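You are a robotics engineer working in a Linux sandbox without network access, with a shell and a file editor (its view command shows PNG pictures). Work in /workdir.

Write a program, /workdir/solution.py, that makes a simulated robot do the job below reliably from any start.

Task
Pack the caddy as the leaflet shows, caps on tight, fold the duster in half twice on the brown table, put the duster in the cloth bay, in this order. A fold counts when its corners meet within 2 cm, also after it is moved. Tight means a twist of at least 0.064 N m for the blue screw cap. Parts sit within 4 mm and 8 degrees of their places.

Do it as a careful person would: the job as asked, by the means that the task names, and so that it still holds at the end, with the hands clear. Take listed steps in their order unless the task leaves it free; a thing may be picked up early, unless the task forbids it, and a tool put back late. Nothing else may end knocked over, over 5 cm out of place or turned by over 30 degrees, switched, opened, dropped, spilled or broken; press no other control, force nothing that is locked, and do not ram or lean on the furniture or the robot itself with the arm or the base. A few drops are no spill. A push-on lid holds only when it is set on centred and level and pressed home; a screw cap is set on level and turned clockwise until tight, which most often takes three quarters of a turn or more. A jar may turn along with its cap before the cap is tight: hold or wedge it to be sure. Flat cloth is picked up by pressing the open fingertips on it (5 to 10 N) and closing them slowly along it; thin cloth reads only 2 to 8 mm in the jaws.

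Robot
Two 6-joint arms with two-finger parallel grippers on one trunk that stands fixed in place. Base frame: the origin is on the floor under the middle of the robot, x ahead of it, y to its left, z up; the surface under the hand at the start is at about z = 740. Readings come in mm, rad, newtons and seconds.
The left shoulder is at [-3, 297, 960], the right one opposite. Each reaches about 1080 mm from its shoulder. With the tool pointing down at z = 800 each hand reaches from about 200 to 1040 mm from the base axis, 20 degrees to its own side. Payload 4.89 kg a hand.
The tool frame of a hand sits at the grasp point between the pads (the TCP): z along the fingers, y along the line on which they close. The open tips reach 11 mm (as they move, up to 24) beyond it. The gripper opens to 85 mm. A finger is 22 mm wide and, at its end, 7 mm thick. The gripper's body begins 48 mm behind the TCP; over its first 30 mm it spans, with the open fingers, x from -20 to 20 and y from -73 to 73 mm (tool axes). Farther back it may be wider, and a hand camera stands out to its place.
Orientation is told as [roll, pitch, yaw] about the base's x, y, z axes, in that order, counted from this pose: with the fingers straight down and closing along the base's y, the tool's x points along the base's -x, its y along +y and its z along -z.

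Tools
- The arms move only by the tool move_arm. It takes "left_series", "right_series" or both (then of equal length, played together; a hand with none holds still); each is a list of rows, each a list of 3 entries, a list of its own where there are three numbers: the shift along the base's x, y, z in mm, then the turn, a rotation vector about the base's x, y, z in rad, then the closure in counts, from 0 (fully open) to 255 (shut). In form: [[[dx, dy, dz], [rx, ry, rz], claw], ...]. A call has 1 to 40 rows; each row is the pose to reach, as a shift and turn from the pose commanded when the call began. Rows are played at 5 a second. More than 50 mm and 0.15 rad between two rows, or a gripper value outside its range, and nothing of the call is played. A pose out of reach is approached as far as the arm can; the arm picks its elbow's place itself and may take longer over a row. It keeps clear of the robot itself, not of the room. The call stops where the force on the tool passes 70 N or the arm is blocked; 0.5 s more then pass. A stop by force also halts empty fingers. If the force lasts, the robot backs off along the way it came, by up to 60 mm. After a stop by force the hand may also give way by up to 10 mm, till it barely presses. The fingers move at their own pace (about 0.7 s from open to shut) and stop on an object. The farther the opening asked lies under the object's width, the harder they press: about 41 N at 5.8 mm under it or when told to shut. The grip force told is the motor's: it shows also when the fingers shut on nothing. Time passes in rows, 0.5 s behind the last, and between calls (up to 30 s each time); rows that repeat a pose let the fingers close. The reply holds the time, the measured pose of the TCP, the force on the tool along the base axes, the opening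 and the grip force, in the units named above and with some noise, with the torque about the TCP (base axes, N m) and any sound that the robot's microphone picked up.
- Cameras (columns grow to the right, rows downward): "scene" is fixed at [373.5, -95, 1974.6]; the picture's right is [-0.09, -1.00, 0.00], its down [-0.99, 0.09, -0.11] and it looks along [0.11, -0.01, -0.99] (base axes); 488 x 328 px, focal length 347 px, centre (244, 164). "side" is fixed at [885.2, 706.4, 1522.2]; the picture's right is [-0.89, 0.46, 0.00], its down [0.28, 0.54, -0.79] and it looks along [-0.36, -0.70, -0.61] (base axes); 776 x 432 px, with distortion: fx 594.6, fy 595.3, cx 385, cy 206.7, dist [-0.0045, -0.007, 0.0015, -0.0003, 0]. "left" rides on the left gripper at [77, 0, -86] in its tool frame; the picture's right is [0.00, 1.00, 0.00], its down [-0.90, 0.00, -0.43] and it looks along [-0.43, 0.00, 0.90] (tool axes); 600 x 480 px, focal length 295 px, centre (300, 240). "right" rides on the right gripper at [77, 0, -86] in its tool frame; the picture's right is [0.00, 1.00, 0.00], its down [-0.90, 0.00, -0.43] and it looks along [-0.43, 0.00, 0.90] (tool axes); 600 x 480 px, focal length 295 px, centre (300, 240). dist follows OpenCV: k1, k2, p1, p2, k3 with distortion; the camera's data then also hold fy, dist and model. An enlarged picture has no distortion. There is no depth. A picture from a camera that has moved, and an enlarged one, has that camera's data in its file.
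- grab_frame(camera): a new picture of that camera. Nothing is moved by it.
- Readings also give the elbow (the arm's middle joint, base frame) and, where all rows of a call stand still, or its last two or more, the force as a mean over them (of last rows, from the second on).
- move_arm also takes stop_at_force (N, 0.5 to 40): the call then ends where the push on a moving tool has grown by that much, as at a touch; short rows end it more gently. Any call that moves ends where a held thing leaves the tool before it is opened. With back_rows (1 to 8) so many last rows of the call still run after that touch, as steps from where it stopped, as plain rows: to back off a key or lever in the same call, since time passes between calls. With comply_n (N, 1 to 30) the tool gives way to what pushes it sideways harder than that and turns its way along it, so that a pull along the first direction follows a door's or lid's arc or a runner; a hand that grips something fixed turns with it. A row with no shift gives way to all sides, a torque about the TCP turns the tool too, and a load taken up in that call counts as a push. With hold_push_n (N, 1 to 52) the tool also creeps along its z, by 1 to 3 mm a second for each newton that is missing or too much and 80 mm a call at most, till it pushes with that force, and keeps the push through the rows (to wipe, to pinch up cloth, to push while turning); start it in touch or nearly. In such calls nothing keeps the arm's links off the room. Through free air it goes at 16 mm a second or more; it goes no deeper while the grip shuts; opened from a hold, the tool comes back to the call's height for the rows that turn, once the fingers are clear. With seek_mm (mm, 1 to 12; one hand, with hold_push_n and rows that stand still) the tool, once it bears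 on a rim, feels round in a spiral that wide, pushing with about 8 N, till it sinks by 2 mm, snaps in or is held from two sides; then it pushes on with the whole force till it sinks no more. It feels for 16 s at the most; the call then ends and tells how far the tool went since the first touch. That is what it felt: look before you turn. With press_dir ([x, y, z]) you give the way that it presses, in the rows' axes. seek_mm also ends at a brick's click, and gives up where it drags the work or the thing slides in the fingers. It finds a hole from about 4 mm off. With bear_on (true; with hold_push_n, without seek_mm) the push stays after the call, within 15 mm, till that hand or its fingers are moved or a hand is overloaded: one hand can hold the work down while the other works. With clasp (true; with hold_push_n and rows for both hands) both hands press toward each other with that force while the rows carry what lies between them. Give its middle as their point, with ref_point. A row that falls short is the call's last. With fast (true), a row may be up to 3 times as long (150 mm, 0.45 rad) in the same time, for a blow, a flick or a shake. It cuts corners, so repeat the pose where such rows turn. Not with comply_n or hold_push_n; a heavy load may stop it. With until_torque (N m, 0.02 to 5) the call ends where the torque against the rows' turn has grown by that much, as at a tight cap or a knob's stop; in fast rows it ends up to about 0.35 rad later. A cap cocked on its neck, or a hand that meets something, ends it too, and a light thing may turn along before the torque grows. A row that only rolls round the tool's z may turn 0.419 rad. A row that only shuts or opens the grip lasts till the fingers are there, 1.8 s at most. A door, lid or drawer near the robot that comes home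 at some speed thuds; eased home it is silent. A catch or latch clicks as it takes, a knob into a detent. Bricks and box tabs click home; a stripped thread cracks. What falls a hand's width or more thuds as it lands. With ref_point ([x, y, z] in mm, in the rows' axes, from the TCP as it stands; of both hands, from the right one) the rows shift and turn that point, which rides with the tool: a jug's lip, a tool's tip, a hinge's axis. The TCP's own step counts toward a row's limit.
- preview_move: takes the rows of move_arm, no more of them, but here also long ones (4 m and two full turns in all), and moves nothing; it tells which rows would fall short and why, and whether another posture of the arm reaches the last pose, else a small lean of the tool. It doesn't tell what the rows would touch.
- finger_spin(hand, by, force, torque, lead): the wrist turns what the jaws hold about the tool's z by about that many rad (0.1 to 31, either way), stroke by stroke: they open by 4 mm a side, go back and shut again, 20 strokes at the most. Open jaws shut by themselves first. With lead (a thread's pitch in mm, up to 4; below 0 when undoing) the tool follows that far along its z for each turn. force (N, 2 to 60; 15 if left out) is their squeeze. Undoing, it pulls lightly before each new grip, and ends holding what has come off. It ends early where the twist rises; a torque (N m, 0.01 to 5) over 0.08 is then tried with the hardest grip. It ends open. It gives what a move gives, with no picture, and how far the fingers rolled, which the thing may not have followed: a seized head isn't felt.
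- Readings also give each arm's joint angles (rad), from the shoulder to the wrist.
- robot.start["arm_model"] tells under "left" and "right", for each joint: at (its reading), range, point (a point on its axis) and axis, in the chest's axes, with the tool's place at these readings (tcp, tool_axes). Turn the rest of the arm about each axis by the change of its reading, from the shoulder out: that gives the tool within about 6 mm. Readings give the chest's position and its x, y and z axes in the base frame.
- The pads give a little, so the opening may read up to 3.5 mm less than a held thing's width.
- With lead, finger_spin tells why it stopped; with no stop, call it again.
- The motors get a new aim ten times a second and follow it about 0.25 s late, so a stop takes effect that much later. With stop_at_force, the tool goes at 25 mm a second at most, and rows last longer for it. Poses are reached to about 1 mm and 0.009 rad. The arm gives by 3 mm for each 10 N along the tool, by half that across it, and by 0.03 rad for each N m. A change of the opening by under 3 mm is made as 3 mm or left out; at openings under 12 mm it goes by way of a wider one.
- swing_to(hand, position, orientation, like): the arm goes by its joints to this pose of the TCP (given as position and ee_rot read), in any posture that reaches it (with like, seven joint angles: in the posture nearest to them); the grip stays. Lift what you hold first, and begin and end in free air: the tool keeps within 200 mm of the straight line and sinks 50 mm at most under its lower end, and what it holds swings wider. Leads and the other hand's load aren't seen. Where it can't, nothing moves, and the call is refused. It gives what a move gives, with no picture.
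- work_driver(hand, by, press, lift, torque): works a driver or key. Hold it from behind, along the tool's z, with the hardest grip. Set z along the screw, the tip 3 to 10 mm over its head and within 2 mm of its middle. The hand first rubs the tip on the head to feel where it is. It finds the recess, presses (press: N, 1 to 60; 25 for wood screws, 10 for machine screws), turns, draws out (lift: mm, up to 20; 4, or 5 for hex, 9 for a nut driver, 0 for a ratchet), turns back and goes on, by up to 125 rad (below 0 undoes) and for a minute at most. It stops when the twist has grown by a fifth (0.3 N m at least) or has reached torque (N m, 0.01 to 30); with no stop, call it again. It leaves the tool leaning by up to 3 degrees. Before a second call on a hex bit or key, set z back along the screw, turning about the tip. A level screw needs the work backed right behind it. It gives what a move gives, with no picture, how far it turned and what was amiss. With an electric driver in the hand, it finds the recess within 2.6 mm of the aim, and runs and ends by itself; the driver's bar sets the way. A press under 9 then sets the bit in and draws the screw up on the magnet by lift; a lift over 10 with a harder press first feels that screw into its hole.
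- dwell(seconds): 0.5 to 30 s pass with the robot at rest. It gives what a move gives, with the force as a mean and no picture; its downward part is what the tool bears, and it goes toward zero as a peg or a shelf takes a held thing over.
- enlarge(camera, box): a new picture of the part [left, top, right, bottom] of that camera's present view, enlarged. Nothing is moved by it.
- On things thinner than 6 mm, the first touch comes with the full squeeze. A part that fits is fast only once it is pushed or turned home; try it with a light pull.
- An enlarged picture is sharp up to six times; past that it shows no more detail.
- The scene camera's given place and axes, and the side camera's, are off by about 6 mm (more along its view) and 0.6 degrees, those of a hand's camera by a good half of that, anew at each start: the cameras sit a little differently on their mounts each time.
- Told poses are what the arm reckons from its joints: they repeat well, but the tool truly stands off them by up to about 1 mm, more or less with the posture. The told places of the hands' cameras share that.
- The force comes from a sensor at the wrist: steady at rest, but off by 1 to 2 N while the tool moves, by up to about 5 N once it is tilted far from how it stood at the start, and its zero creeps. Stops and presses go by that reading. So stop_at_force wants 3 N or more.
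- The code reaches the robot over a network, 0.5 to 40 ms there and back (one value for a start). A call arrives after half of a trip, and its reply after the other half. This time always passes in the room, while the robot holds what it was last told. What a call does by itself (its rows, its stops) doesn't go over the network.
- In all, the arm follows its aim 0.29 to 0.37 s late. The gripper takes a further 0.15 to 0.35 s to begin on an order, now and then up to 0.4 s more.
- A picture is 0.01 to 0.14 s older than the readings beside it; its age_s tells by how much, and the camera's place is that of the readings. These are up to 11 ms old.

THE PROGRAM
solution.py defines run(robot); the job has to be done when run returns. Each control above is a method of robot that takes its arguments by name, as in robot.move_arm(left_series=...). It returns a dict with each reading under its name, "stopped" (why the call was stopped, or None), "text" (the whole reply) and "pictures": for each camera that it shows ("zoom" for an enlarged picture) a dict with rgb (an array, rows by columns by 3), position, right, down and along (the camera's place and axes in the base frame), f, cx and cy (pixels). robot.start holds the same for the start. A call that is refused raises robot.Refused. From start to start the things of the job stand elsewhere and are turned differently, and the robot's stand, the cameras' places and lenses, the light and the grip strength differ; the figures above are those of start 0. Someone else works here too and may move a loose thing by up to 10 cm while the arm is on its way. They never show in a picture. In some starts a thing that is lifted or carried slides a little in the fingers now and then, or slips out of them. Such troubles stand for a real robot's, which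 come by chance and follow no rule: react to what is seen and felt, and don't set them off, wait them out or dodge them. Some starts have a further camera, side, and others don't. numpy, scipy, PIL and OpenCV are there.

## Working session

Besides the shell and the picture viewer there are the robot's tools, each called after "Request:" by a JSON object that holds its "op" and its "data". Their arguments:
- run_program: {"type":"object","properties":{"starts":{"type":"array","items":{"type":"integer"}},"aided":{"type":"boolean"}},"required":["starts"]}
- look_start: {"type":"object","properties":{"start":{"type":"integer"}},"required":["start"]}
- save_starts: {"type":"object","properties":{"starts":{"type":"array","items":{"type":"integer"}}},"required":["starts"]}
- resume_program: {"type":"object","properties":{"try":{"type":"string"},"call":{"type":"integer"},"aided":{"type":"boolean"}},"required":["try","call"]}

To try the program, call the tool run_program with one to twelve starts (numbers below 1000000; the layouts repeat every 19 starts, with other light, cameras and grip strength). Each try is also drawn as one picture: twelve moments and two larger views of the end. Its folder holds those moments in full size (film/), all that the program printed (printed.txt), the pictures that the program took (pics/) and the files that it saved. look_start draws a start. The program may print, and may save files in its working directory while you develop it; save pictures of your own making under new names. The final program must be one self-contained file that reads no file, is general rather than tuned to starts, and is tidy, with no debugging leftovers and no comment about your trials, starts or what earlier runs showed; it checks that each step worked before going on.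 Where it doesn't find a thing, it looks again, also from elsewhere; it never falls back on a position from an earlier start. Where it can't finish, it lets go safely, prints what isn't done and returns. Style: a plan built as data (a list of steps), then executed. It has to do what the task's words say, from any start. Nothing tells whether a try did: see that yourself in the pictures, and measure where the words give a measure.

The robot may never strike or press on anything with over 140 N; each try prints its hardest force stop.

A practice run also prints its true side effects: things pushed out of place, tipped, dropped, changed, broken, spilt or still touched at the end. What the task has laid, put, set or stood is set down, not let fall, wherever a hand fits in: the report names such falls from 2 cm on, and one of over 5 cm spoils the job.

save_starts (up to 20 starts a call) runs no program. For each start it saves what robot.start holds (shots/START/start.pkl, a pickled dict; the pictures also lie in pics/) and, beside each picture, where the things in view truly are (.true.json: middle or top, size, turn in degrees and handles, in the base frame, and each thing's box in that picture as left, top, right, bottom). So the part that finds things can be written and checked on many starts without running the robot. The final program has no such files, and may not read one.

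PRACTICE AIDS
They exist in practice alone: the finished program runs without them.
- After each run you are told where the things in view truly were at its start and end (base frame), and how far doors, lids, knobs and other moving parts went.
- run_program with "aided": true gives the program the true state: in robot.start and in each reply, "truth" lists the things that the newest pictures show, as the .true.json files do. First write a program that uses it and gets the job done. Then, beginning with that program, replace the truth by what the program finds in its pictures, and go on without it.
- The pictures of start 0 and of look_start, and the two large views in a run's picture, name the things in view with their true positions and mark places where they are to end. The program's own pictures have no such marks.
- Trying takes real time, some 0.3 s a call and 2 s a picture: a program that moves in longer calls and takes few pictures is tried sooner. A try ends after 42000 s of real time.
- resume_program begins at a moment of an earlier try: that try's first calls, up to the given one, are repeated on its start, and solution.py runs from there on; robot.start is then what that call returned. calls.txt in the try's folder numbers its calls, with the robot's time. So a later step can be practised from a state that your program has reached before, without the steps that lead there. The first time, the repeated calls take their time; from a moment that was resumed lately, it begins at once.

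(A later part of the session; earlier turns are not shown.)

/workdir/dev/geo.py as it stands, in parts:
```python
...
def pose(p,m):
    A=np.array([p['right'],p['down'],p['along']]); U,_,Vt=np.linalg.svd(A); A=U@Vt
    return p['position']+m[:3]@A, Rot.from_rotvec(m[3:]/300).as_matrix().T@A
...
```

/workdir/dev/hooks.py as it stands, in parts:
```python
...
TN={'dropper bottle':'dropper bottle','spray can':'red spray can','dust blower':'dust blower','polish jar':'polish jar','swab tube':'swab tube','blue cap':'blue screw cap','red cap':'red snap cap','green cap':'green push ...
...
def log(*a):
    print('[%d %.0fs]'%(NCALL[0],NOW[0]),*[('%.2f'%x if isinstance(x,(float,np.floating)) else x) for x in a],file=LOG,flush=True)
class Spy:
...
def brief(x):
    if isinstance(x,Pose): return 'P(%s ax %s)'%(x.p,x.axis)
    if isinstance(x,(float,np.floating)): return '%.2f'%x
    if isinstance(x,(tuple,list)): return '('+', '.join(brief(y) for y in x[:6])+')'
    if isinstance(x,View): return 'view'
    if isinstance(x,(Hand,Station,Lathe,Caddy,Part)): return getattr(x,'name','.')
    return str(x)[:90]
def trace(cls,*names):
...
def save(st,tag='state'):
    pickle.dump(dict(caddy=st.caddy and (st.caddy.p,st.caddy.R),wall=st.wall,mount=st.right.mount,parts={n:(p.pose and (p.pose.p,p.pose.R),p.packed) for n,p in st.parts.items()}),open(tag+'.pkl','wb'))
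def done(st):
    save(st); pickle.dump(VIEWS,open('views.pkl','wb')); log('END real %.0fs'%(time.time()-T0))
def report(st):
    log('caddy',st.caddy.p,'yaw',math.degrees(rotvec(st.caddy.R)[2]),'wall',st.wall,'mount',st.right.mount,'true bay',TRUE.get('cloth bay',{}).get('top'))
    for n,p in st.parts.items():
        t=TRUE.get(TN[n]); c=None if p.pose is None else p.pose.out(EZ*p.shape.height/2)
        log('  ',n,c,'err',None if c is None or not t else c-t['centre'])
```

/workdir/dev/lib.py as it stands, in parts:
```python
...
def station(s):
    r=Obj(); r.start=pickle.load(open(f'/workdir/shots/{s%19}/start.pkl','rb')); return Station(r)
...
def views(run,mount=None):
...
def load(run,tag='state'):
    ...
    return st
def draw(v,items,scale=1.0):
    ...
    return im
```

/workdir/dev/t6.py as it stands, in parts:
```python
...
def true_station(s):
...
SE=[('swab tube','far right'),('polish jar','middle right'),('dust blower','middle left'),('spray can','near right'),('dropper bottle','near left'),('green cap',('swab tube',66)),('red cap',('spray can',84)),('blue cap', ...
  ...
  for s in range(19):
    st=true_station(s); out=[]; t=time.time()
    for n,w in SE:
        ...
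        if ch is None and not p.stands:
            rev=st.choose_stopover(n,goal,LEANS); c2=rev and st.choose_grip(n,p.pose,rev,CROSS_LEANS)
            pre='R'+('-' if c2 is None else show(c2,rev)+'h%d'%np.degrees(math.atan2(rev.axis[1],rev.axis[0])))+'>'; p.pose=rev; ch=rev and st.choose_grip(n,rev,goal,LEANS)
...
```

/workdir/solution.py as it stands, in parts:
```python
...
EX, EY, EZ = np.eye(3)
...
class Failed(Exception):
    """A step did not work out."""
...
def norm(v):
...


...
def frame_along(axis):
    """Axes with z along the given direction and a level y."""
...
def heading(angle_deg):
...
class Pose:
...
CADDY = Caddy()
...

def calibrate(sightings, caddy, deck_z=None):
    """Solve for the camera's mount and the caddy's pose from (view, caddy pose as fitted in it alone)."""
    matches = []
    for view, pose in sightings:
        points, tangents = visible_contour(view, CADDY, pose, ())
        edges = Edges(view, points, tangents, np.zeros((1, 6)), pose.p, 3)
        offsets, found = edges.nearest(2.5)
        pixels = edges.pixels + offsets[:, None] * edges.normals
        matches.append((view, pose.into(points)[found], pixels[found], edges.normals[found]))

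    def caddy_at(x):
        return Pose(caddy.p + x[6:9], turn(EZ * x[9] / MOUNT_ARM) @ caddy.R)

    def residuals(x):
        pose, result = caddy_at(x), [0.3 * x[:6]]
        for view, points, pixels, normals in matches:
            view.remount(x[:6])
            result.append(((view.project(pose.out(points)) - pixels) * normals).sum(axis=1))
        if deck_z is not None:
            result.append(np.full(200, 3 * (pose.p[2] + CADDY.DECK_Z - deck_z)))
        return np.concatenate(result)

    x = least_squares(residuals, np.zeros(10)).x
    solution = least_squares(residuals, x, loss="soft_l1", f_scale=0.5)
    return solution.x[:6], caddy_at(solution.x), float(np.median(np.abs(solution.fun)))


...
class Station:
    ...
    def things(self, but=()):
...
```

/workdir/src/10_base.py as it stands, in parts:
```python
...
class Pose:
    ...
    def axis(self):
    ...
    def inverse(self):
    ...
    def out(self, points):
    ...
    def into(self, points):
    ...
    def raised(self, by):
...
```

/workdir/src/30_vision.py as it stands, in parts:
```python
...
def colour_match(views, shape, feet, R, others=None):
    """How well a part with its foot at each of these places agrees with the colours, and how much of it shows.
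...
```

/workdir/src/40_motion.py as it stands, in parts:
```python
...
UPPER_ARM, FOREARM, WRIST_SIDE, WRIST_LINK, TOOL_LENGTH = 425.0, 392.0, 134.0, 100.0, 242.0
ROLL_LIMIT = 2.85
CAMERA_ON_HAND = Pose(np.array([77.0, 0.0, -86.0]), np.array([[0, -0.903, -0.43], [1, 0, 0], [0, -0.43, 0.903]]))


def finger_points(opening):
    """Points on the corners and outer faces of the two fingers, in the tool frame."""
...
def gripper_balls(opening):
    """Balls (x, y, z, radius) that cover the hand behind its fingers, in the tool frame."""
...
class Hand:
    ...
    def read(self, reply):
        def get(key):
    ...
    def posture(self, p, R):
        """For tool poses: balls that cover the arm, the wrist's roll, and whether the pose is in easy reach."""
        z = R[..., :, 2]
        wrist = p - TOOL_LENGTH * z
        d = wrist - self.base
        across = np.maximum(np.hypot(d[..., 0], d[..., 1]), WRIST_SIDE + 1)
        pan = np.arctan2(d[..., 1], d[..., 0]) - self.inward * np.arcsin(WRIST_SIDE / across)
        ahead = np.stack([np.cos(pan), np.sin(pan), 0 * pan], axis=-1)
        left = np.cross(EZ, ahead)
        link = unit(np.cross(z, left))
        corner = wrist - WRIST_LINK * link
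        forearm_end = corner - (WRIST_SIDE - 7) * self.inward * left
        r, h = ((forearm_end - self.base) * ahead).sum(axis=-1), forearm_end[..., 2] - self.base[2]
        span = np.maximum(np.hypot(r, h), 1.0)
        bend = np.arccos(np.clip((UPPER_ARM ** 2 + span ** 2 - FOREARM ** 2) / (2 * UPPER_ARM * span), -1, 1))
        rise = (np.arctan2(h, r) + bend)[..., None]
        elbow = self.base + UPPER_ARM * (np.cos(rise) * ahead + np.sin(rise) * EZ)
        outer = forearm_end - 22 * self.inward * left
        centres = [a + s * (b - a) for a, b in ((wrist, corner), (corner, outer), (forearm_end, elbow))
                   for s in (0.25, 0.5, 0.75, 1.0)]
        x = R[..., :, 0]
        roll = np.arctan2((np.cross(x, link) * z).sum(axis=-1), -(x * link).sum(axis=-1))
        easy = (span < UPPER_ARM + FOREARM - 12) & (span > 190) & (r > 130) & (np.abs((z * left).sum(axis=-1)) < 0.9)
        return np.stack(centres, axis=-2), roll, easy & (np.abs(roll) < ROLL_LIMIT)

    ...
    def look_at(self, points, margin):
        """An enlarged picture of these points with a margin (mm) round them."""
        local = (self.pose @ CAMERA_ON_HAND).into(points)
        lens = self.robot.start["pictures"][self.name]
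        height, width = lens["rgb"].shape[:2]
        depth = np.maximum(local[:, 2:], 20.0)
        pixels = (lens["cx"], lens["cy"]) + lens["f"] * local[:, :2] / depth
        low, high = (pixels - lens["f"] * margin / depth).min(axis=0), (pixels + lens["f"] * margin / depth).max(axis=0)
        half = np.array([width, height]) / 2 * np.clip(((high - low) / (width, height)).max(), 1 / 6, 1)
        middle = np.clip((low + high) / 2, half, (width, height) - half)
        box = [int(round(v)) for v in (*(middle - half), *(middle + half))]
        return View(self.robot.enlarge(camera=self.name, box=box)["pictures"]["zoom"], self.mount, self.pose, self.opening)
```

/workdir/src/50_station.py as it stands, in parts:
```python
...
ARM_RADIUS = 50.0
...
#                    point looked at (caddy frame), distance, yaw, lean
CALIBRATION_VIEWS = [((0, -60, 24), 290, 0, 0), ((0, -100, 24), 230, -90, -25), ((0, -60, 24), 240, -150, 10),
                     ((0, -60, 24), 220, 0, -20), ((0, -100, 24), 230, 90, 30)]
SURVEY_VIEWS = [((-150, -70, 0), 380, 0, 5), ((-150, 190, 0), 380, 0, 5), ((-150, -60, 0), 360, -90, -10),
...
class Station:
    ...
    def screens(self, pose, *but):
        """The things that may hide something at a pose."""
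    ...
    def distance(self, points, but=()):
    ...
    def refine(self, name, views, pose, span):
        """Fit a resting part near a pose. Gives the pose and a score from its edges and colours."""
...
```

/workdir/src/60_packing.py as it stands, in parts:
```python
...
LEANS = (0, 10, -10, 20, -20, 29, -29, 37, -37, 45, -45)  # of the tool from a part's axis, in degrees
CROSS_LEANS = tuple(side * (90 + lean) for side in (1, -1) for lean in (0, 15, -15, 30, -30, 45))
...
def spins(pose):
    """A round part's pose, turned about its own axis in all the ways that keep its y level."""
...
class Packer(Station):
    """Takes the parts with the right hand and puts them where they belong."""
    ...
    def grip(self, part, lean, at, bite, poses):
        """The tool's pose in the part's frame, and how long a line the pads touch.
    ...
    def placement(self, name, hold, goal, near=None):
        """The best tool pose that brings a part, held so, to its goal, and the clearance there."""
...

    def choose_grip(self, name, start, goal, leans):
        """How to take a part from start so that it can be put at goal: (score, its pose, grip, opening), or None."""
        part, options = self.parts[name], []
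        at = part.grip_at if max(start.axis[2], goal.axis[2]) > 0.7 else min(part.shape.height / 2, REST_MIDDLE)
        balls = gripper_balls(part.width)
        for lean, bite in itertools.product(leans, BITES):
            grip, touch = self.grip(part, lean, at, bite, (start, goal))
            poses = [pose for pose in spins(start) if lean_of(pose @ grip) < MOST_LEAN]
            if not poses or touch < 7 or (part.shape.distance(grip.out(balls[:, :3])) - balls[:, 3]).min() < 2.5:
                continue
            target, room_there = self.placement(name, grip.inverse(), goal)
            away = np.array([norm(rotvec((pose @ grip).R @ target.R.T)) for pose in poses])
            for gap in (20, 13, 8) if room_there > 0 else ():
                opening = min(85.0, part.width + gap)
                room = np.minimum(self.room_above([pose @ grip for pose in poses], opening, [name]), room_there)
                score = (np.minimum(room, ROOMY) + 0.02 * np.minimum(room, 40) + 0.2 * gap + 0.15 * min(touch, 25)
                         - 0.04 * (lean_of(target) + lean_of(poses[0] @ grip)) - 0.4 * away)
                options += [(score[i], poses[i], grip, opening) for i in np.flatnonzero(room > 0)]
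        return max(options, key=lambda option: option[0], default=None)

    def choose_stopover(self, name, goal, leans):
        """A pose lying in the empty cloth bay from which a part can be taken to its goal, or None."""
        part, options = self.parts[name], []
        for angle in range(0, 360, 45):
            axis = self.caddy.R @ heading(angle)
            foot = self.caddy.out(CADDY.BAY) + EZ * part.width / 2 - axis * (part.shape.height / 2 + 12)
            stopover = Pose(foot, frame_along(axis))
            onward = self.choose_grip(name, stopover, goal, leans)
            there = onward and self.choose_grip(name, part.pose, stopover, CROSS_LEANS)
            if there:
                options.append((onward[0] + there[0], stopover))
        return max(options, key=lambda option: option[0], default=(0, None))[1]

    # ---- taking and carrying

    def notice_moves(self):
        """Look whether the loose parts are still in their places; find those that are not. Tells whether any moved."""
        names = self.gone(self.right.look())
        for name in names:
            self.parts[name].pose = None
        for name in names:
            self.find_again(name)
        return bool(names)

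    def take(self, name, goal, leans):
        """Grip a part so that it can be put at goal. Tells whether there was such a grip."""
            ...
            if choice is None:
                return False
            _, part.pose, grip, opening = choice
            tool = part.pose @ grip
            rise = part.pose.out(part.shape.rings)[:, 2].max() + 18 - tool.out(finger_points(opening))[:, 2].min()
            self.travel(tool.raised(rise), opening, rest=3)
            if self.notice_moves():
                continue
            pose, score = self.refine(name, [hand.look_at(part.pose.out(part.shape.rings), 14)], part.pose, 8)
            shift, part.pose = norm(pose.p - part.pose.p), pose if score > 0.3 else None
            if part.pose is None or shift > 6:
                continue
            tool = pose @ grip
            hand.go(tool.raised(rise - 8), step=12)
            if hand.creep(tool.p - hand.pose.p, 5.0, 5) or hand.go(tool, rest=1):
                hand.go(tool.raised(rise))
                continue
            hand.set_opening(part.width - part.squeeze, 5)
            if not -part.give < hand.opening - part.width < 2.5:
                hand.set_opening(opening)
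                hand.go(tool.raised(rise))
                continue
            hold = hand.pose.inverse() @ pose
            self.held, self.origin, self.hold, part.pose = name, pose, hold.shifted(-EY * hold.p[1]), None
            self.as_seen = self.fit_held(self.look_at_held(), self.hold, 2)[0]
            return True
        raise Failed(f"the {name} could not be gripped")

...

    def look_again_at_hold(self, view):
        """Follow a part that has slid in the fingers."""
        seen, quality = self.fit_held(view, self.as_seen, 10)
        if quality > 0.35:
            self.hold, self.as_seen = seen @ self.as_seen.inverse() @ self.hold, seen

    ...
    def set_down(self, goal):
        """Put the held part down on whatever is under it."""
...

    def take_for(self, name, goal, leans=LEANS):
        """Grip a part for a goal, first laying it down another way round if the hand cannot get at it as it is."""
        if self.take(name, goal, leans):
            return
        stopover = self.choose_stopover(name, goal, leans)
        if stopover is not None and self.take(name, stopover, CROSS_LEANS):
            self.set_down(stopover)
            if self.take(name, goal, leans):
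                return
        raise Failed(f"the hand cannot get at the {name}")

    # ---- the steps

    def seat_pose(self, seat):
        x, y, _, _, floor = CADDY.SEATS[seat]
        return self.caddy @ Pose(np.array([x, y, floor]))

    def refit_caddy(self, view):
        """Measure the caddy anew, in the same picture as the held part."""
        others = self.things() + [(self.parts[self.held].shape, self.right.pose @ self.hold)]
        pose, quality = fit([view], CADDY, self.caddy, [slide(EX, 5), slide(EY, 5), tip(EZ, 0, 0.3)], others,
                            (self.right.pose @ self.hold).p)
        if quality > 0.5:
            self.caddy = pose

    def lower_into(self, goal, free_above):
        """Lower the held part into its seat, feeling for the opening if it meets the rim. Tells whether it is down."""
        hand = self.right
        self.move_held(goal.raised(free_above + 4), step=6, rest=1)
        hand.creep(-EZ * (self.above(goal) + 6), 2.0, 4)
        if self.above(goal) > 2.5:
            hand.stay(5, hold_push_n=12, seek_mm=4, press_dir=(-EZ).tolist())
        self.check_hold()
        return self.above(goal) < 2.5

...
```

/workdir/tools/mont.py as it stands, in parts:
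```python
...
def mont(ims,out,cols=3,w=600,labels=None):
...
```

```bash
cd /workdir; cat > dev/t7.py <<'E'
exec(open('/workdir/dev/t6.py').read().split("if __name__")[0])
def terms(st,tool,opening,but):
    hand=st.right; b=gripper_balls(opening); c=tool.out(b[:,:3]); body=np.minimum(st.distance(c,but),c[:,2]-st.table_z)-b[:,3]
    arm,roll,easy=hand.posture(tool.p[None],tool.R[None]); a=st.distance(arm[0])-ARM_RADIUS
    return 'tips %.0f body %.0f(%d) arm %.0f(%d) armz %.0f roll %.1f easy %d'%(st.distance(tool.out(finger_points(opening)),but).min()+2,body.min(),body.argmin(),a.min(),a.argmin(),arm[0][:,2].min()-st.table_z-130,roll[0],easy[0])
if __name__=='__main__':
  for s in (9,11):
    st=true_station(s); n='green cap'; p=st.parts[n]
    for m,w in SE[:5]: st.parts[m].pose=st.seat_pose(w)
    goal=st.parts['swab tube'].pose.raised(66); print(st.caddy.into(p.pose.p))
    for lean in (0,10,-10,20,-20,29,-29,37,-37,45):
        g,L=st.grip(p,lean,p.grip_at,18,(p.pose,goal)); t,r=st.placement(n,g.inverse(),goal); t2,r2=st.placement(n,g.inverse(),p.pose); print(s,lean,L,'%.0f'%r,t.axis,terms(st,t,41,[n]),'| %.0f'%r2,terms(st,t2,41,[n]))
  for s in (2,):
    st=true_station(s); n='blue brush'
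    for m in st.parts:
        if m!=n: st.parts[m].pose=None
    p=st.parts[n]; print(p.pose.p,st.caddy.into(p.pose.p))
    for lean in CROSS_LEANS:
        g,L=st.grip(p,lean,55,18,(p.pose,))
        for po in spins(p.pose):
            t=po@g
            if t.axis[2]<0: print(s,lean,L,t.p,t.axis,terms(st,t,22,[n]))
E
python dev/t7.py
```

```text
[-116. -222.    0.]
9 0 14.0 -42 [ 0.  0. -1.] tips 8 body 33(16) arm -42(7) armz 210 roll 0.0 easy 1 | -89 tips 0 body -31(12) arm -89(7) armz 138 roll -0.0 easy 1
9 10 12.0 -5 [-0.   -0.17 -0.98] tips 9 body 33(12) arm -5(7) armz 203 roll -1.9 easy 1 | -54 tips 19 body -43(38) arm -54(7) armz 124 roll -2.3 easy 1
9 -10 12.0 -5 [-0.   -0.17 -0.98] tips 9 body 33(15) arm -5(7) armz 203 roll 1.3 easy 1 | -54 tips 19 body -7(40) arm -54(7) armz 124 roll 0.9 easy 1
9 20 11.0 9 [-0.22 -0.26 -0.94] tips 9 body 18(12) arm 12(7) armz 201 roll -1.1 easy 1 | -21 tips 19 body -19(38) arm -21(7) armz 105 roll -2.2 easy 1
9 -20 11.0 9 [ 0.22 -0.26 -0.94] tips 9 body 32(38) arm 16(7) armz 169 roll 0.6 easy 1 | -21 tips 19 body 2(15) arm -21(7) armz 105 roll 0.9 easy 1
9 29 9.0 9 [-0.24 -0.42 -0.87] tips 9 body 10(12) arm 40(0) armz 186 roll -1.2 easy 1 | -4 tips 21 body -4(12) arm 7(7) armz 90 roll -2.0 easy 1
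9 -29 9.0 9 [ 0.42 -0.24 -0.87] tips 9 body 31(30) arm 13(7) armz 134 roll 0.2 easy 1 | -4 tips 9 body -4(15) arm -1(7) armz 68 roll 0.5 easy 1
9 37 8.0 9 [-0.1  -0.59 -0.8 ] tips 9 body 16(12) arm 75(0) armz 164 roll -1.5 easy 1 | 4 tips 4 body 8(14) arm 8(7) armz 34 roll -2.8 easy 1
9 -37 8.0 9 [ 0.52 -0.3  -0.8 ] tips 9 body 20(38) arm 25(7) armz 104 roll 0.2 easy 1 | 4 tips 4 body 8(13) arm 8(7) armz 34 roll 0.3 easy 1
9 45 6.0 9 [-0.12 -0.7  -0.71] tips 9 body 11(12) arm 70(0) armz 142 roll -1.5 easy 1 | 1 tips 4 body 7(0) arm 23(7) armz 1 roll -2.8 easy 1
[ -53. -215.    0.]
11 0 14.0 -51 [ 0.  0. -1.] tips 8 body 33(16) arm -51(7) armz 210 roll 0.1 easy 1 | -99 tips 2 body -28(15) arm -102(7) armz 138 roll 2.9 easy 0
11 10 12.0 -13 [-0.   -0.17 -0.98] tips 9 body 33(12) arm -13(7) armz 204 roll -1.8 easy 1 | -67 tips 23 body -37(38) arm -67(7) armz 129 roll -2.0 easy 1
11 -10 12.0 -13 [-0.   -0.17 -0.98] tips 9 body 33(15) arm -13(7) armz 204 roll 1.3 easy 1 | -67 tips 17 body -3(38) arm -67(7) armz 126 roll 1.0 easy 1
11 20 11.0 9 [-0.17 -0.3  -0.94] tips 9 body 18(12) arm 12(7) armz 201 roll -1.2 easy 1 | -32 tips 19 body -16(40) arm -32(7) armz 114 roll -1.9 easy 1
11 -20 11.0 9 [ 0.17 -0.3  -0.94] tips 9 body 34(18) arm 14(7) armz 174 roll 0.8 easy 1 | -32 tips 19 body -4(30) arm -32(7) armz 114 roll 1.2 easy 1
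11 29 9.0 9 [-0.24 -0.42 -0.87] tips 9 body 10(12) arm 40(7) armz 187 roll -1.1 easy 1 | -13 tips 6 body -13(31) arm -10(7) armz 111 roll -1.5 easy 1
11 -29 9.0 9 [ 0.37 -0.31 -0.87] tips 9 body 24(38) arm 19(7) armz 138 roll 0.4 easy 1 | -13 tips 6 body -13(30) arm -10(7) armz 111 roll 1.7 easy 1
11 37 8.0 9 [-0.1  -0.59 -0.8 ] tips 9 body 16(12) arm 75(0) armz 165 roll -1.4 easy 1 | -20 tips 3 body -20(31) arm 13(7) armz 94 roll -1.4 easy 1
11 -37 8.0 9 [ 0.52 -0.3  -0.8 ] tips 9 body 20(38) arm 16(7) armz 105 roll 0.2 easy 1 | -21 tips 1 body -21(8) arm -12(7) armz 99 roll 2.1 easy 1
11 45 6.0 9 [-0.12 -0.7  -0.71] tips 9 body 11(12) arm 70(0) armz 143 roll -1.4 easy 1 | -17 tips -1 body -9(11) arm -17(7) armz 81 roll -0.7 easy 1
[ 330.9  -375.27  759.  ] [-278.1   -15.27   19.  ]
2 90 21.0 [ 335.69 -430.06  770.33] [-0.  0. -1.] tips 145 body 43(16) arm 59(7) armz 142 roll -2.2 easy 0
2 105 23.0 [ 335.38 -426.49  772.35] [ 0.02 -0.26 -0.97] tips 145 body 42(16) arm 88(7) armz 126 roll -2.0 easy 0
2 75 23.0 [ 336.   -433.62  772.35] [-0.02  0.26 -0.97] tips 145 body 42(18) arm 25(7) armz 141 roll -2.4 easy 0
2 120 25.0 [ 335.01 -422.25  772.57] [ 0.04 -0.5  -0.87] tips 145 body 38(16) arm 121(7) armz 104 roll -1.7 easy 0
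2 60 25.0 [ 336.38 -437.86  772.57] [-0.04  0.5  -0.87] tips 144 body 0(37) arm -18(7) armz 123 roll -2.6 easy 1
2 135 26.0 [ 334.65 -418.12  770.98] [ 0.06 -0.7  -0.71] tips 146 body 30(16) arm 126(0) armz 73 roll -1.5 easy 0
2 -90 21.0 [ 335.69 -430.06  770.33] [-0.  0. -1.] tips 145 body 43(16) arm 59(7) armz 142 roll 0.9 easy 0
2 -105 23.0 [ 335.38 -426.49  772.35] [ 0.02 -0.26 -0.97] tips 145 body 42(18) arm 88(7) armz 126 roll 1.2 easy 0
2 -75 23.0 [ 336.   -433.62  772.35] [-0.02  0.26 -0.97] tips 145 body 42(16) arm 25(7) armz 141 roll 0.7 easy 0
2 -120 25.0 [ 335.01 -422.25  772.57] [ 0.04 -0.5  -0.87] tips 145 body 38(18) arm 121(7) armz 104 roll 1.4 easy 0
2 -60 25.0 [ 336.38 -437.86  772.57] [-0.04  0.5  -0.87] tips 144 body 0(37) arm -18(7) armz 123 roll 0.5 easy 1
2 -135 26.0 [ 334.65 -418.12  770.98] [ 0.06 -0.7  -0.71] tips 146 body 26(38) arm 126(0) armz 73 roll 1.6 easy 0
```

```bash
cd /workdir; cat > dev/t8.py <<'E'
exec(open('/workdir/dev/lib.py').read())
for s in range(19):
    st=station(s); r=st.robot.start; print(s,st.right.base,st.left.base,r['chest position'],st.right.pose.p,st.left.pose.p)
print(r['arm_model']['right']['range'])
E
python dev/t8.py
```

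```text
0 [  59.9 -420.   960.1] [ 59.9 420.  960.1] [-0.1, -0.0, 960.1] [ 513.8 -456.5  998. ] [ 560.2   12.9 1059.5]
1 [  60.1 -420.1  959.9] [ 60.1 419.9 959.9] [0.1, -0.1, 959.9] [ 434.5 -463.1 1066.2] [ 559.8   24.7 1048.8]
2 [  60.1 -420.   960.1] [ 60.1 420.  960.1] [0.1, -0.0, 960.1] [ 359.5 -430.2 1018.8] [554.6 -81.9 995.2]
3 [  60.1 -419.8  960. ] [ 60.1 420.2 960. ] [0.1, 0.2, 960.0] [ 383.6 -408.4 1021.6] [ 560.3   17.  1052.9]
4 [  60. -420.  960.] [ 60. 420. 960.] [-0.0, -0.0, 960.0] [ 433.9 -411.8 1016.5] [ 560.1  -12.1 1086.7]
5 [  59.9 -420.   960. ] [ 59.9 420.  960. ] [-0.1, 0.0, 960.0] [ 338.4 -447.  1059.2] [ 467.2  -79.7 1023.6]
6 [  60.1 -419.9  960. ] [ 60.1 420.1 960. ] [0.1, 0.1, 960.0] [ 346.2 -440.8  982.1] [ 559.2  -37.7 1043.1]
7 [  60.  -420.1  959.9] [ 60.  419.9 959.9] [0.0, -0.1, 959.9] [ 347.4 -439.5  988. ] [558.1 -49.6 980.8]
8 [  60.  -420.   960.1] [ 60.  420.  960.1] [-0.0, 0.0, 960.1] [ 362.8 -469.4 1039.6] [ 560.7    1.7 1033. ]
9 [  60.  -420.1  960.1] [ 60.  419.9 960.1] [0.0, -0.1, 960.1] [ 416.8 -545.7 1004.5] [592.5 -78.8 992.6]
10 [  60.  -419.9  960.2] [ 60.  420.1 960.2] [-0.0, 0.1, 960.2] [ 450.3 -478.3 1045.8] [ 465.8  -88.8 1049.3]
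11 [  60.1 -420.1  960.1] [ 60.1 419.9 960.1] [0.1, -0.1, 960.1] [ 402.7 -389.8 1011.7] [ 556.3   68.4 1042.5]
12 [  60.1 -419.9  960. ] [ 60.1 420.1 960. ] [0.1, 0.1, 960.0] [ 150.7 -665.9  985. ] [ 560.2  -10.8 1001.6]
13 [  60.2 -419.9  960. ] [ 60.2 420.1 960. ] [0.2, 0.1, 960.0] [ 395.3 -397.7  982.9] [ 559.7  -30.3 1020.7]
14 [  60.3 -420.1  960. ] [ 60.3 419.9 960. ] [0.3, -0.1, 960.0] [ 457.9 -382.4 1037.6] [645.1  46.8 989.8]
15 [  60.1 -420.   959.9] [ 60.1 420.  959.9] [0.1, 0.0, 959.9] [ 366.3 -485.  1067.2] [ 559.5   30.9 1057.3]
16 [  60.2 -420.   959.9] [ 60.2 420.  959.9] [0.2, 0.0, 959.9] [ 415.6 -459.3 1085.1] [ 556.8  -63.4 1072.8]
17 [  59.9 -420.1  959.9] [ 59.9 419.9 959.9] [-0.1, -0.1, 959.9] [ 303.4 -471.6 1004.6] [ 467.6  -80.4 1071.9]
18 [  59.9 -419.9  959.9] [ 59.9 420.1 959.9] [-0.1, 0.1, 959.9] [ 398.2 -394.8 1046.7] [ 561.   -11.9 1087.4]
[[-2.96706, 2.96706], [-1.65806, 1.95477], [0.0, 0.0], [0.03491, 2.86234], [-1.15192, 4.76475], [-2.96706, 2.96706], [-3.05433, 3.05433]]
```

```bash
cd /workdir; python - <<'E'
s=open('src/40_motion.py').read()
s=s.replace("(span > 190) & (r > 130)","(span > 138) & (r > 90)")
open('src/40_motion.py','w').write(s)
s=open('src/60_packing.py').read()
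s=s.replace("def choose_grip(self, name, start, goal, leans):","def choose_grip(self, name, start, goal, leans, least_room=0.0):")
s=s.replace("if room_there > 0 else ()","if room_there > least_room else ()").replace("np.flatnonzero(room > 0)]","np.flatnonzero(room > least_room)]")
i=s.index('    def choose_stopover('); j=s.index('    # ---- taking')
s=s[:i]+'''    def stopovers(self, name):
        """Free places in the empty cloth bay for a part, standing if it stands now and lying if it lies."""
        part, bay = self.parts[name], self.caddy @ Pose(CADDY.BAY)
        if part.pose.axis[2] > 0.7:
            poses = [bay @ Pose(np.array([x, y, 0.0])) for y in (55, 0) for x in (-45, 15)]
        else:
            back, up = part.shape.height / 2 + 12, EZ * part.width / 2
            poses = [bay @ Pose(up - back * heading(a), frame_along(heading(a))) for a in (-135, 180, 135, 90, -90, -45)]
        return [pose for pose in poses if all(shape.distance(at.into(pose.out(part.shape.rings))).min() > 25
                                              for shape, at in self.things([name]))]

'''+s[j:]
i=s.index('    def take_for('); j=s.index('    # ---- the steps')
s=s[:i]+'''    def move_to_stopover(self, name, suits):
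        """Put a part down at a stopover that suits the next grip."""
        leans = LEANS if self.parts[name].pose.axis[2] > 0.7 else CROSS_LEANS
        for stopover in self.stopovers(name):
            if suits(stopover) and self.take(name, stopover, leans):
                return self.set_down(stopover)
        raise Failed(f"the hand cannot get at the {name}")

    def take_for(self, name, goal, leans=LEANS):
        """Grip a part for a goal, by way of a stopover if the hand cannot get at it as it is."""
        if not self.take(name, goal, leans):
            self.move_to_stopover(name, lambda pose: self.choose_grip(name, pose, goal, leans, 2.0))
            if not self.take(name, goal, leans):
                raise Failed(f"the hand cannot get at the {name}")

'''+s[j:]
s=s.replace('''    def refit_caddy(''','''    def make_room(self, seats):
        """Take caps out of corners that the hand could not get into once the containers stand in their seats."""
        caps = [name for name in self.parts if "cap" in name and not self.parts[name].packed]
        loose = {name: self.parts[name].pose for name in seats}
        for name, seat in seats.items():
            self.parts[name].pose = self.seat_pose(seat)
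        shut_in = [name for name in caps if not self.choose_grip(name, self.parts[name].pose, self.stopovers(name)[0], LEANS, 5.0)]
        for name, pose in loose.items():
            self.parts[name].pose = pose
        for name in shut_in:
            self.move_to_stopover(name, lambda pose: True)

    def refit_caddy(''')
open('src/60_packing.py','w').write(s)
s=open('dev/t6.py').read()
s=s.replace("rev=st.choose_stopover(n,goal,LEANS);","rev=next((x for x in st.stopovers(n) if st.choose_grip(n,x,goal,LEANS,2) and st.choose_grip(n,p.pose,x,CROSS_LEANS)),None);")
s=s.replace("st=true_station(s); out=[];","st=true_station(s); out=[]; st.move_to_stopover=lambda n,f: out.append('[%s %s]'%(n,bool(st.choose_grip(n,st.parts[n].pose,st.stopovers(n)[0],LEANS)))); st.make_room(dict(SE[:5]));")
s=s.replace("for s in range(19):\n    st=","for s in (2,9,11,12,7):\n    st=")
open('dev/t6.py','w').write(s)
E
python dev/t6.py
cat > src/90_plan.py <<'E'


# ---------------------------------------------------------------------------------------- plan

CONTAINERS = {"swab tube": "far right", "polish jar": "middle right", "dust blower": "middle left",
              "spray can": "near right", "dropper bottle": "near left"}

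#       what is to be done, the method that does it, its arguments
PLAN = [
    ("find the things", "survey", ()),
    ("make room for the hand", "make_room", (CONTAINERS,)),
    *((f"stand the {name} in its pocket", "seat", (name, seat)) for name, seat in CONTAINERS.items()),
    ("press the green cap on the swab tube", "push_cap", ("green cap", "swab tube", 66.0)),
    ("press the red cap on the spray can", "push_cap", ("red cap", "spray can", 84.0)),
    ("screw the blue cap on the dropper bottle", "screw_cap", ("blue cap", "dropper bottle", 74.0)),
    ("stand the black brush in the right socket", "seat", ("black brush", "right socket")),
    ("stand the blue brush in the left socket", "seat", ("blue brush", "left socket")),
]
E
cat > dev/e5.py <<'E'
trace(None,'calibrate'); trace(Station,'search','find_again','gone'); trace(Packer,'choose_grip','fit_held','lower_into','confirm','take')
def wrap_after(cls,n,f):
    o=getattr(cls,n)
    def g(s,*a,**k):
        r=o(s,*a,**k); f(s,r,*a); return r
    setattr(cls,n,g)
def tru(s,n,po):
    t=TRUE.get(TN[n]); return (po.out(EZ*s.parts[n].shape.height/2)-t['centre'],t['tilt']) if t else None
wrap_after(Packer,'look_again_at_hold',lambda s,r,*a: log('   hold',s.held,brief(s.right.pose@s.hold),'err',tru(s,s.held,s.right.pose@s.hold)))
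wrap_after(Packer,'refit_caddy',lambda s,r,*a: log('   caddy',s.caddy.p))
wrap_after(Packer,'take',lambda s,r,*a: r and log('   held',s.held,'w',s.right.opening,'tool',brief(s.right.pose),'hold',brief(s.hold),'err',tru(s,s.held,s.right.pose@s.hold)))
wrap_after(Hand,'creep',lambda s,r,*a: log('   creep',r,s.pose.p))
def run(robot):
    st=Packer(Spy(robot))
    try:
        for what,m,a in PLAN:
            log('=====',what); getattr(st,m)(*a); save(st,'state_%03d'%NCALL[0])
            if m=='survey': report(st)
        report(st)
    finally: done(st)
E
cat src/[1-9]*.py dev/hooks.py dev/e5.py > solution.py
```

```text
2 -29/12,19 20/16,10 20/26,13 -20/27,18 0/36,12 20/8,8 -20/44,9 0/42,8 R90/5,3h-135>-45/4,18 R90/51,3h-135>-45/4,18 9s
9 [green cap True] -20/10,20 20/14,10 20/22,13 20/30,16 0/48,12 -37/2,8 20/44,9 0/28,8 R90/5,3h-135>-45/4,18 R90/46,3h-135>-45/4,18 9s
11 [green cap True] 29/26,18 20/20,10 20/10,15 -20/33,16 0/55,12 NONE 20/28,9 0/42,8 R90/4,3h-135>-45/4,18 R90/38,3h-135>-45/4,18 9s
12 -29/15,19 -10/19,11 -20/27,13 -10/45,16 0/27,12 -10/41,8 -20/15,9 0/42,8 R90/5,3h-135>-45/4,18 R90/51,3h-135>-45/4,18 10s
7 -29/11,19 -20/18,10 20/40,13 -20/90,18 0/35,12 20/9,8 -20/44,9 0/13,8 R90/5,3h-135>-45/4,18 R90/44,3h-135>-45/4,18 9s
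```

Request:
{"op": "run_program", "data": {"starts": [0], "aided": true}}

```text
start 0: the program crashed; ended at 139 s after 47 calls; force stops 0; side effects: none; picture: runs/008_start0/film.png
truly, at the start (base frame, mm): dropper bottle middle [524.0, -175.0, 785.0], turned 159.0 degrees; red spray can middle [521.0, -246.0, 793.0], turned -53.0 degrees; dust blower middle [550.0, -386.0, 796.0], turned -77.0 degrees; polish jar middle [549.0, -483.0, 764.0], turned -93.0 degrees; swab tube middle [526.0, -563.0, 778.0], turned -131.0 degrees; soft dusting brush middle [442.0, -434.0, 759.0], turned -2.0 degrees; stiff flux brush middle [478.0, -435.0, 759.0], turned -2.0 degrees; blue screw cap middle [465.0, -153.0, 750.0], turned -114.0 degrees; red snap cap middle [433.0, -266.0, 755.0], turned -157.0 degrees; green push cap middle [587.0, -145.0, 748.0], turned 104.0 degrees; duster middle [630.0, 72.0, 741.0], its own corners [[440.0, 213.0, 742.0], [489.0, -107.0, 741.0], [809.0, -63.0, 741.0], [760.0, 256.0, 741.0]], 100% lying open; brown table top [744.0, -170.0, 740.0], turned -90.0 degrees; cloth bay top [709.0, -283.0, 746.0], turned -90.0 degrees; brush rest middle [461.0, -420.0, 749.0], turned -92.0 degrees; teal caddy middle [709.0, -360.0, 766.0], turned -90.0 degrees; label middle [652.0, 375.0, 815.0], turned -90.0 degrees
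truly, at the end (base frame, mm): dropper bottle middle [524.0, -175.0, 785.0], turned 159.0 degrees; red spray can middle [521.0, -246.0, 793.0], turned -53.0 degrees; dust blower middle [550.0, -386.0, 796.0], turned -77.0 degrees; polish jar middle [549.0, -483.0, 764.0], turned -93.0 degrees; swab tube middle [526.0, -563.0, 778.0], turned -131.0 degrees; soft dusting brush middle [442.0, -434.0, 759.0], turned -2.0 degrees; stiff flux brush middle [478.0, -435.0, 759.0], turned -2.0 degrees; blue screw cap middle [465.0, -153.0, 750.0], turned -114.0 degrees; red snap cap middle [433.0, -266.0, 755.0], turned -157.0 degrees; green push cap middle [587.0, -145.0, 748.0], turned 104.0 degrees; duster middle [630.0, 72.0, 741.0], its own corners [[440.0, 213.0, 742.0], [489.0, -107.0, 741.0], [809.0, -63.0, 741.0], [760.0, 256.0, 741.0]], 100% lying open; brown table top [744.0, -170.0, 740.0], turned -90.0 degrees; cloth bay top [709.0, -283.0, 746.0], turned -90.0 degrees; brush rest middle [461.0, -420.0, 749.0], turned -92.0 degrees; teal caddy middle [709.0, -360.0, 766.0], turned -90.0 degrees; wire reel middle [504.0, 395.0, 750.0], turned -90.0 degrees
truly, parts that move: mailer right inner wall turns from 90 (shut) to 0 (open) degrees: 0 at the start, 0 to 0 on the way, 0 at the end
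Traceback (most recent call last):
  File "solution.py", line 1405, in run
    log('=====',what); getattr(st,m)(*a); save(st,'state_%03d'%NCALL[0])
                       ~~~~~~~~~~~~~^^^^
  File "solution.py", line 1247, in seat
    self.take_for(name, self.seat_pose(seat))
    ~~~~~~~~~~~~~^^^^^^^^^^^^^^^^^^^^^^^^^^^^
  File "solution.py", line 1202, in take_for
    if not self.take(name, goal, leans):
           ~~~~~~~~~^^^^^^^^^^^^^^^^^^^
  File "solution.py", line 1393, in g
    r=o(s,*a,**k); f(s,r,*a); return r
  File "solution.py", line 1357, in g
    try: r=f(*a,**k)
           ~^^^^^^^^
  File "solution.py", line 1127, in take
    raise Failed(f"the {name} could not be gripped")
<run_path>.Failed: the swab tube could not be gripped
```

```bash
cd /workdir; cut -c1-230 runs/008_start0/log.txt | tail -60
```

```text
[0 0s] ===== find the things
[3 7s] calibrate -> ([-0.   -0.    0.   -1.11  4.82  0.84], P([ 709.71 -361.44  734.61] ax [0. 0. 1.]), 0.20)  
[5 13s] calibrate -> ([ 2.16 -1.19 -0.4   0.89  2.94 -1.61], P([ 705.91 -361.24  735.44] ax [0. 0. 1.]), 0.30)  
[7 19s] calibrate -> ([ 4.39  1.23 -4.18  0.06  1.6  -1.17], P([ 707.57 -360.33  740.25] ax [0. 0. 1.]), 0.30)  
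[10 29s] calibrate -> ([ 4.26  0.65 -3.83 -0.39  1.63 -0.72], P([ 707.67 -360.46  739.7 ] ax [0. 0. 1.]), 0.34)  
[12 36s] calibrate -> ([ 4.28 -0.43 -3.45 -1.3   1.54 -0.55], P([ 707.77 -360.36  739.36] ax [0. 0. 1.]), 0.34)  
[15 45s]     move_arm {'stop_at_force': 3.5} -> stopped in row 10 (right hand): the force on the tool changed by as much as was asked; the commanded pose now   [ 674.5 -406.2  788. ] F [-0.8  0.4  1.1] Tz 0.01 w 0.00
[15 45s]    creep True [ 674.5 -406.2  788. ]
[16 46s] calibrate -> ([ 4.31  0.07 -3.72 -0.92  1.58 -0.77], P([ 707.64 -360.23  739.88] ax [0. 0. 1.]), 0.33)  
[22 58s] search spray can -> P([ 520.19 -247.28  739.88] ax [0. 0. 1.]) true [521.0, -246.0, 793.0] t0 
[22 58s] search dust blower -> P([ 550.   -387.62  739.88] ax [0. 0. 1.]) true [550.0, -386.0, 796.0] t0 
[22 58s] search swab tube -> P([ 527.28 -564.29  739.88] ax [0. 0. 1.]) true [526.0, -563.0, 778.0] t0 
[22 58s] search polish jar -> P([ 549.77 -484.97  739.88] ax [0. 0. 1.]) true [549.0, -483.0, 764.0] t0 (1.4s)
[22 58s] search dropper bottle -> P([ 522.53 -175.87  739.88] ax [0. 0. 1.]) true [524.0, -175.0, 785.0] t0 
[22 58s] search red cap -> P([ 432.08 -268.27  739.88] ax [0. 0. 1.]) true [433.0, -266.0, 755.0] t0 
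[22 58s] search green cap -> P([ 585.36 -146.08  739.88] ax [0. 0. 1.]) true [587.0, -145.0, 748.0] t0 
[22 58s] search blue brush -> P([ 443.29 -365.64  758.88] ax [-0.02 -1.    0.  ]) true [442.0, -434.0, 759.0] t90 (1.4s)
[22 58s] search black brush -> P([ 479.91 -366.19  758.88] ax [-0.02 -1.    0.  ]) true [478.0, -435.0, 759.0] t90 (3.3s)
[22 58s] search blue cap -> P([ 462.52 -155.24  739.88] ax [0. 0. 1.]) true [465.0, -153.0, 750.0] t0 
[22 58s] caddy [ 707.64 -360.23  739.88] yaw 0.57 wall -258.00 mount [ 4.31  0.07 -3.72 -0.92  1.58 -0.77] true bay [709.0, -283.0, 746.0]
[22 58s]    spray can [ 520.19 -247.28  792.88] err [-0.81 -1.28 -0.12]
[22 58s]    dust blower [ 550.   -387.62  795.88] err [-0.   -1.62 -0.12]
[22 58s]    swab tube [ 527.28 -564.29  778.38] err [ 1.28 -1.29  0.38]
[22 58s]    polish jar [ 549.77 -484.97  763.88] err [ 0.77 -1.97 -0.12]
[22 58s]    dropper bottle [ 522.53 -175.87  784.63] err [-1.47 -0.87 -0.37]
[22 58s]    red cap [ 432.08 -268.27  755.38] err [-0.92 -2.27  0.38]
[22 58s]    green cap [ 585.36 -146.08  747.88] err [-1.64 -1.08 -0.12]
[22 58s]    blue brush [ 441.74 -435.62  758.88] err [-0.26 -1.62 -0.12]
[22 58s]    black brush [ 478.56 -436.18  758.88] err [ 0.56 -1.18 -0.12]
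[22 58s]    blue cap [ 462.52 -155.24  750.38] err [-2.48 -2.24  0.38]
[22 58s] ===== make room for the hand
[22 58s] choose_grip red cap -> (17.54, P([ 432.08 -268.27  739.88] ax [0. 0. 1.]), P([ 0.    0.   30.92] ax [ 0.  0. -1.]), 64.00) true [433.0, -266.0, 755.0] t0 (1.3s)
[22 58s] choose_grip green cap -> (11.54, P([ 585.36 -146.08  739.88] ax [0. 0. 1.]), P([ 0.    0.   25.68] ax [ 0.  0. -1.]), 54.00) true [587.0, -145.0, 748.0] t0 (1.0s)
[22 58s] choose_grip blue cap -> (12.18, P([ 462.52 -155.24  739.88] ax [0. 0. 1.]), P([ 0.    0.   26.95] ax [ 0.  0. -1.]), 44.54) true [465.0, -153.0, 750.0] t0 (1.3s)
[22 58s] ===== stand the swab tube in its pocket
[22 58s] choose_grip swab tube -> (15.79, P([ 527.28 -564.29  739.88] ax [0. 0. 1.]), P([ 6.97  0.   60.57] ax [-0.48  0.   -0.87]), 52.00) true [526.0, -563.0, 778.0] t0 
[25 83s] gone -> ()  
[30 94s] search swab tube -> P([ 527.08 -563.58  739.88] ax [0. 0. 1.]) true [526.0, -563.0, 778.0] t0 
[30 94s] find_again swab tube -> None true [526.0, -563.0, 778.0] t0 
[30 94s] choose_grip swab tube -> (15.79, P([ 527.08 -563.58  739.88] ax [0. 0. 1.]), P([ 6.97  0.   60.57] ax [-0.48  0.   -0.87]), 52.00) true [526.0, -563.0, 778.0] t0 
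[32 102s] gone -> ()  
[37 112s] search swab tube -> P([ 526.8  -563.89  739.88] ax [0. 0. 1.]) true [526.0, -563.0, 778.0] t0 
[37 112s] find_again swab tube -> None true [526.0, -563.0, 778.0] t0 
[37 112s] choose_grip swab tube -> (15.79, P([ 526.8  -563.89  739.88] ax [0. 0. 1.]), P([ 6.97  0.   60.57] ax [-0.48  0.   -0.87]), 52.00) true [526.0, -563.0, 778.0] t0 
[39 120s] gone -> ()  
[44 131s] search swab tube -> P([ 526.86 -563.86  739.88] ax [0. 0. 1.]) true [526.0, -563.0, 778.0] t0 
[44 131s] find_again swab tube -> None true [526.0, -563.0, 778.0] t0 
[44 131s] choose_grip swab tube -> (15.79, P([ 526.86 -563.86  739.88] ax [0. 0. 1.]), P([ 6.97  0.   60.57] ax [-0.48  0.   -0.87]), 52.00) true [526.0, -563.0, 778.0] t0 
[46 139s] gone -> ()  
[47 139s] take ['swab tube'] RAISED Failed('the swab tube could not be gripped')
[47 139s] END real 227s
```

```bash
cd /workdir; ls runs/008_start0 runs/008_start0/pics | head -60 | tr '\n' ' '; cat > dev/t9.py <<'E'
exec(open('/workdir/dev/lib.py').read())
V=views('008_start0'); st=load('008_start0'); print(list(V))
p=st.parts['swab tube']; po=Pose(np.array([527.28,-564.29,739.88]))
mont([draw(V[k],[(p.shape,po)]) for k in (25,26)]+['/workdir/runs/008_start0/fit_026_77.jpg'],'/workdir/view/a.png',3,600)
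print(st.refine('swab tube',[V[26]],po,8),colour_match([V[26]],p.shape,po.p[None],po.R,st.screens(po,'swab tube')))
E
python dev/t9.py
```

```text
runs/008_start0: calls.txt film film.png fit_003_c.jpg fit_005_c.jpg fit_007_c.jpg fit_010_c.jpg fit_012_c.jpg fit_026_77.jpg fit_033_77.jpg fit_040_77.jpg fit_047_77.jpg log.txt pics printed.txt solution.py state.pkl state_022.pkl views.pkl  runs/008_start0/pics: 000_left.json 000_left.png 000_right.json 000_right.png 000_scene.json 000_scene.png 000_side.json 000_side.png 004_zoom.json 004_zoom.png 007_zoom.json 007_zoom.png 010_zoom.json 010_zoom.png 014_zoom.json 014_zoom.png 017_zoom.json 017_zoom.png 025_right.json 025_right.png 027_right.json 027_right.png 030_right.json 030_right.png 034_right.json 034_right.png 035_zoom.json 035_zoom.png 038_right.json 038_right.png 040_right.json 040_right.png 043_right.json 043_right.png 044_zoom.json 044_zoom.png 047_right.json 047_right.png [0, 3, 5, 7, 10, 12, 18, 20, 22, 25, 26, 28, 30, 32, 33, 35, 37, 39, 40, 42, 44, 46, 47]
(Pose(p=array([ 525.98, -562.46,  739.88]), R=array([[1., 0., 0.],
       [0., 1., 0.],
       [0., 0., 1.]])), 0.3700657854562309) (array([0.7]), array([1.]))
```

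View /workdir/view/a.png

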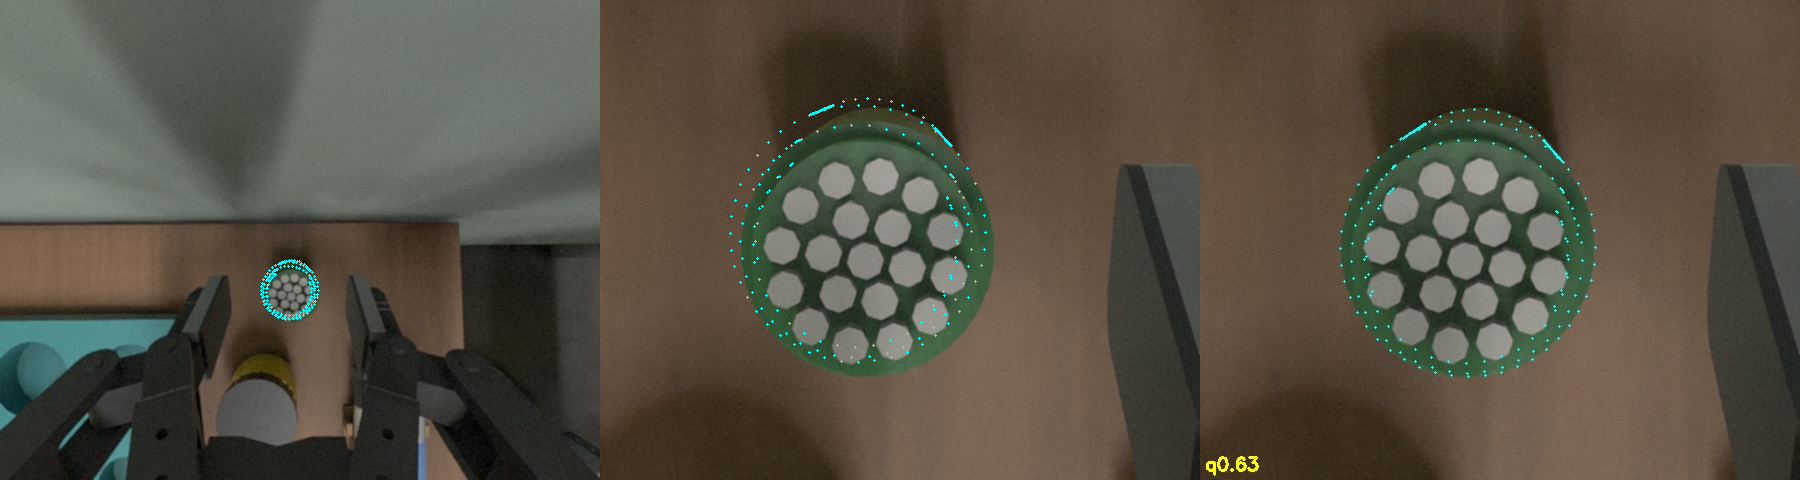

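```bash
cd /workdir; python - <<'E'
s=open('src/40_motion.py').read()
s=s.replace('''        half = np.array([width, height]) / 2 * np.clip(((high - low) / (width, height)).max(), 1 / 6, 1)
''','''        least = max(1 / 6, lens["f"] / depth.mean() / FINEST_SCALE)
        half = np.array([width, height]) / 2 * min(max(((high - low) / (width, height)).max(), least), 1)
''')
s=s.replace("ROLL_LIMIT = 2.85\n","ROLL_LIMIT = 2.85\nFINEST_SCALE = 4.0  # pixels to the mm in an enlarged picture\n")
open('src/40_motion.py','w').write(s)
s=open('src/50_station.py').read()
s=s.replace("((0, -60, 24), 220, 0, -20), ((0, -100, 24), 230, 90, 30)]","((0, -100, 24), 230, 90, 30), ((0, -60, 24), 220, 0, -20), ((-60, 100, 24), 350, 0, 0)]")
s=s.replace('''[((0, -60, 24), 290, 0, 0), ((0, -100, 24), 230, -90, -25), ((0, -60, 24), 240, -150, 10),''','''[((0, -60, 24), 290, 0, 0), ((0, -60, 24), 240, -150, 10), ((0, -100, 24), 230, -90, -25),''')
s=s.replace("((0, -100, 24), 230, 90, 30), ((0, -60, 24), 220, 0, -20),","((0, -60, 24), 220, 0, -20), ((0, -100, 24), 230, 90, 30),")
open('src/50_station.py','w').write(s)
s=open('src/60_packing.py').read()
s=s.replace("part.pose, 8)\n            shift, part.pose = norm(pose.p - part.pose.p), pose if score > 0.3 else None","part.pose, 12)\n            shift, part.pose = norm(pose.p - part.pose.p), pose if score > 0.2 else None")
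open('src/60_packing.py','w').write(s)
E
sed -i "s/trace(None,'calibrate'); trace(Station,'search','find_again','gone'); trace(Packer,'choose_grip',/trace(Station,'find_again'); trace(Packer,/" dev/e5.py
cat >> dev/e5.py <<'E'
wrap_after(Station,'gone',lambda s,r,*a: r and log('   GONE',r))
wrap_after(Station,'refine',lambda s,r,*a: len(a[1])==1 and log('   refine',a[0],'score',r[1],'err',tru(s,a[0],r[0])))
E
cat src/[1-9]*.py dev/hooks.py dev/e5.py > solution.py
```

```text
(no output)
```

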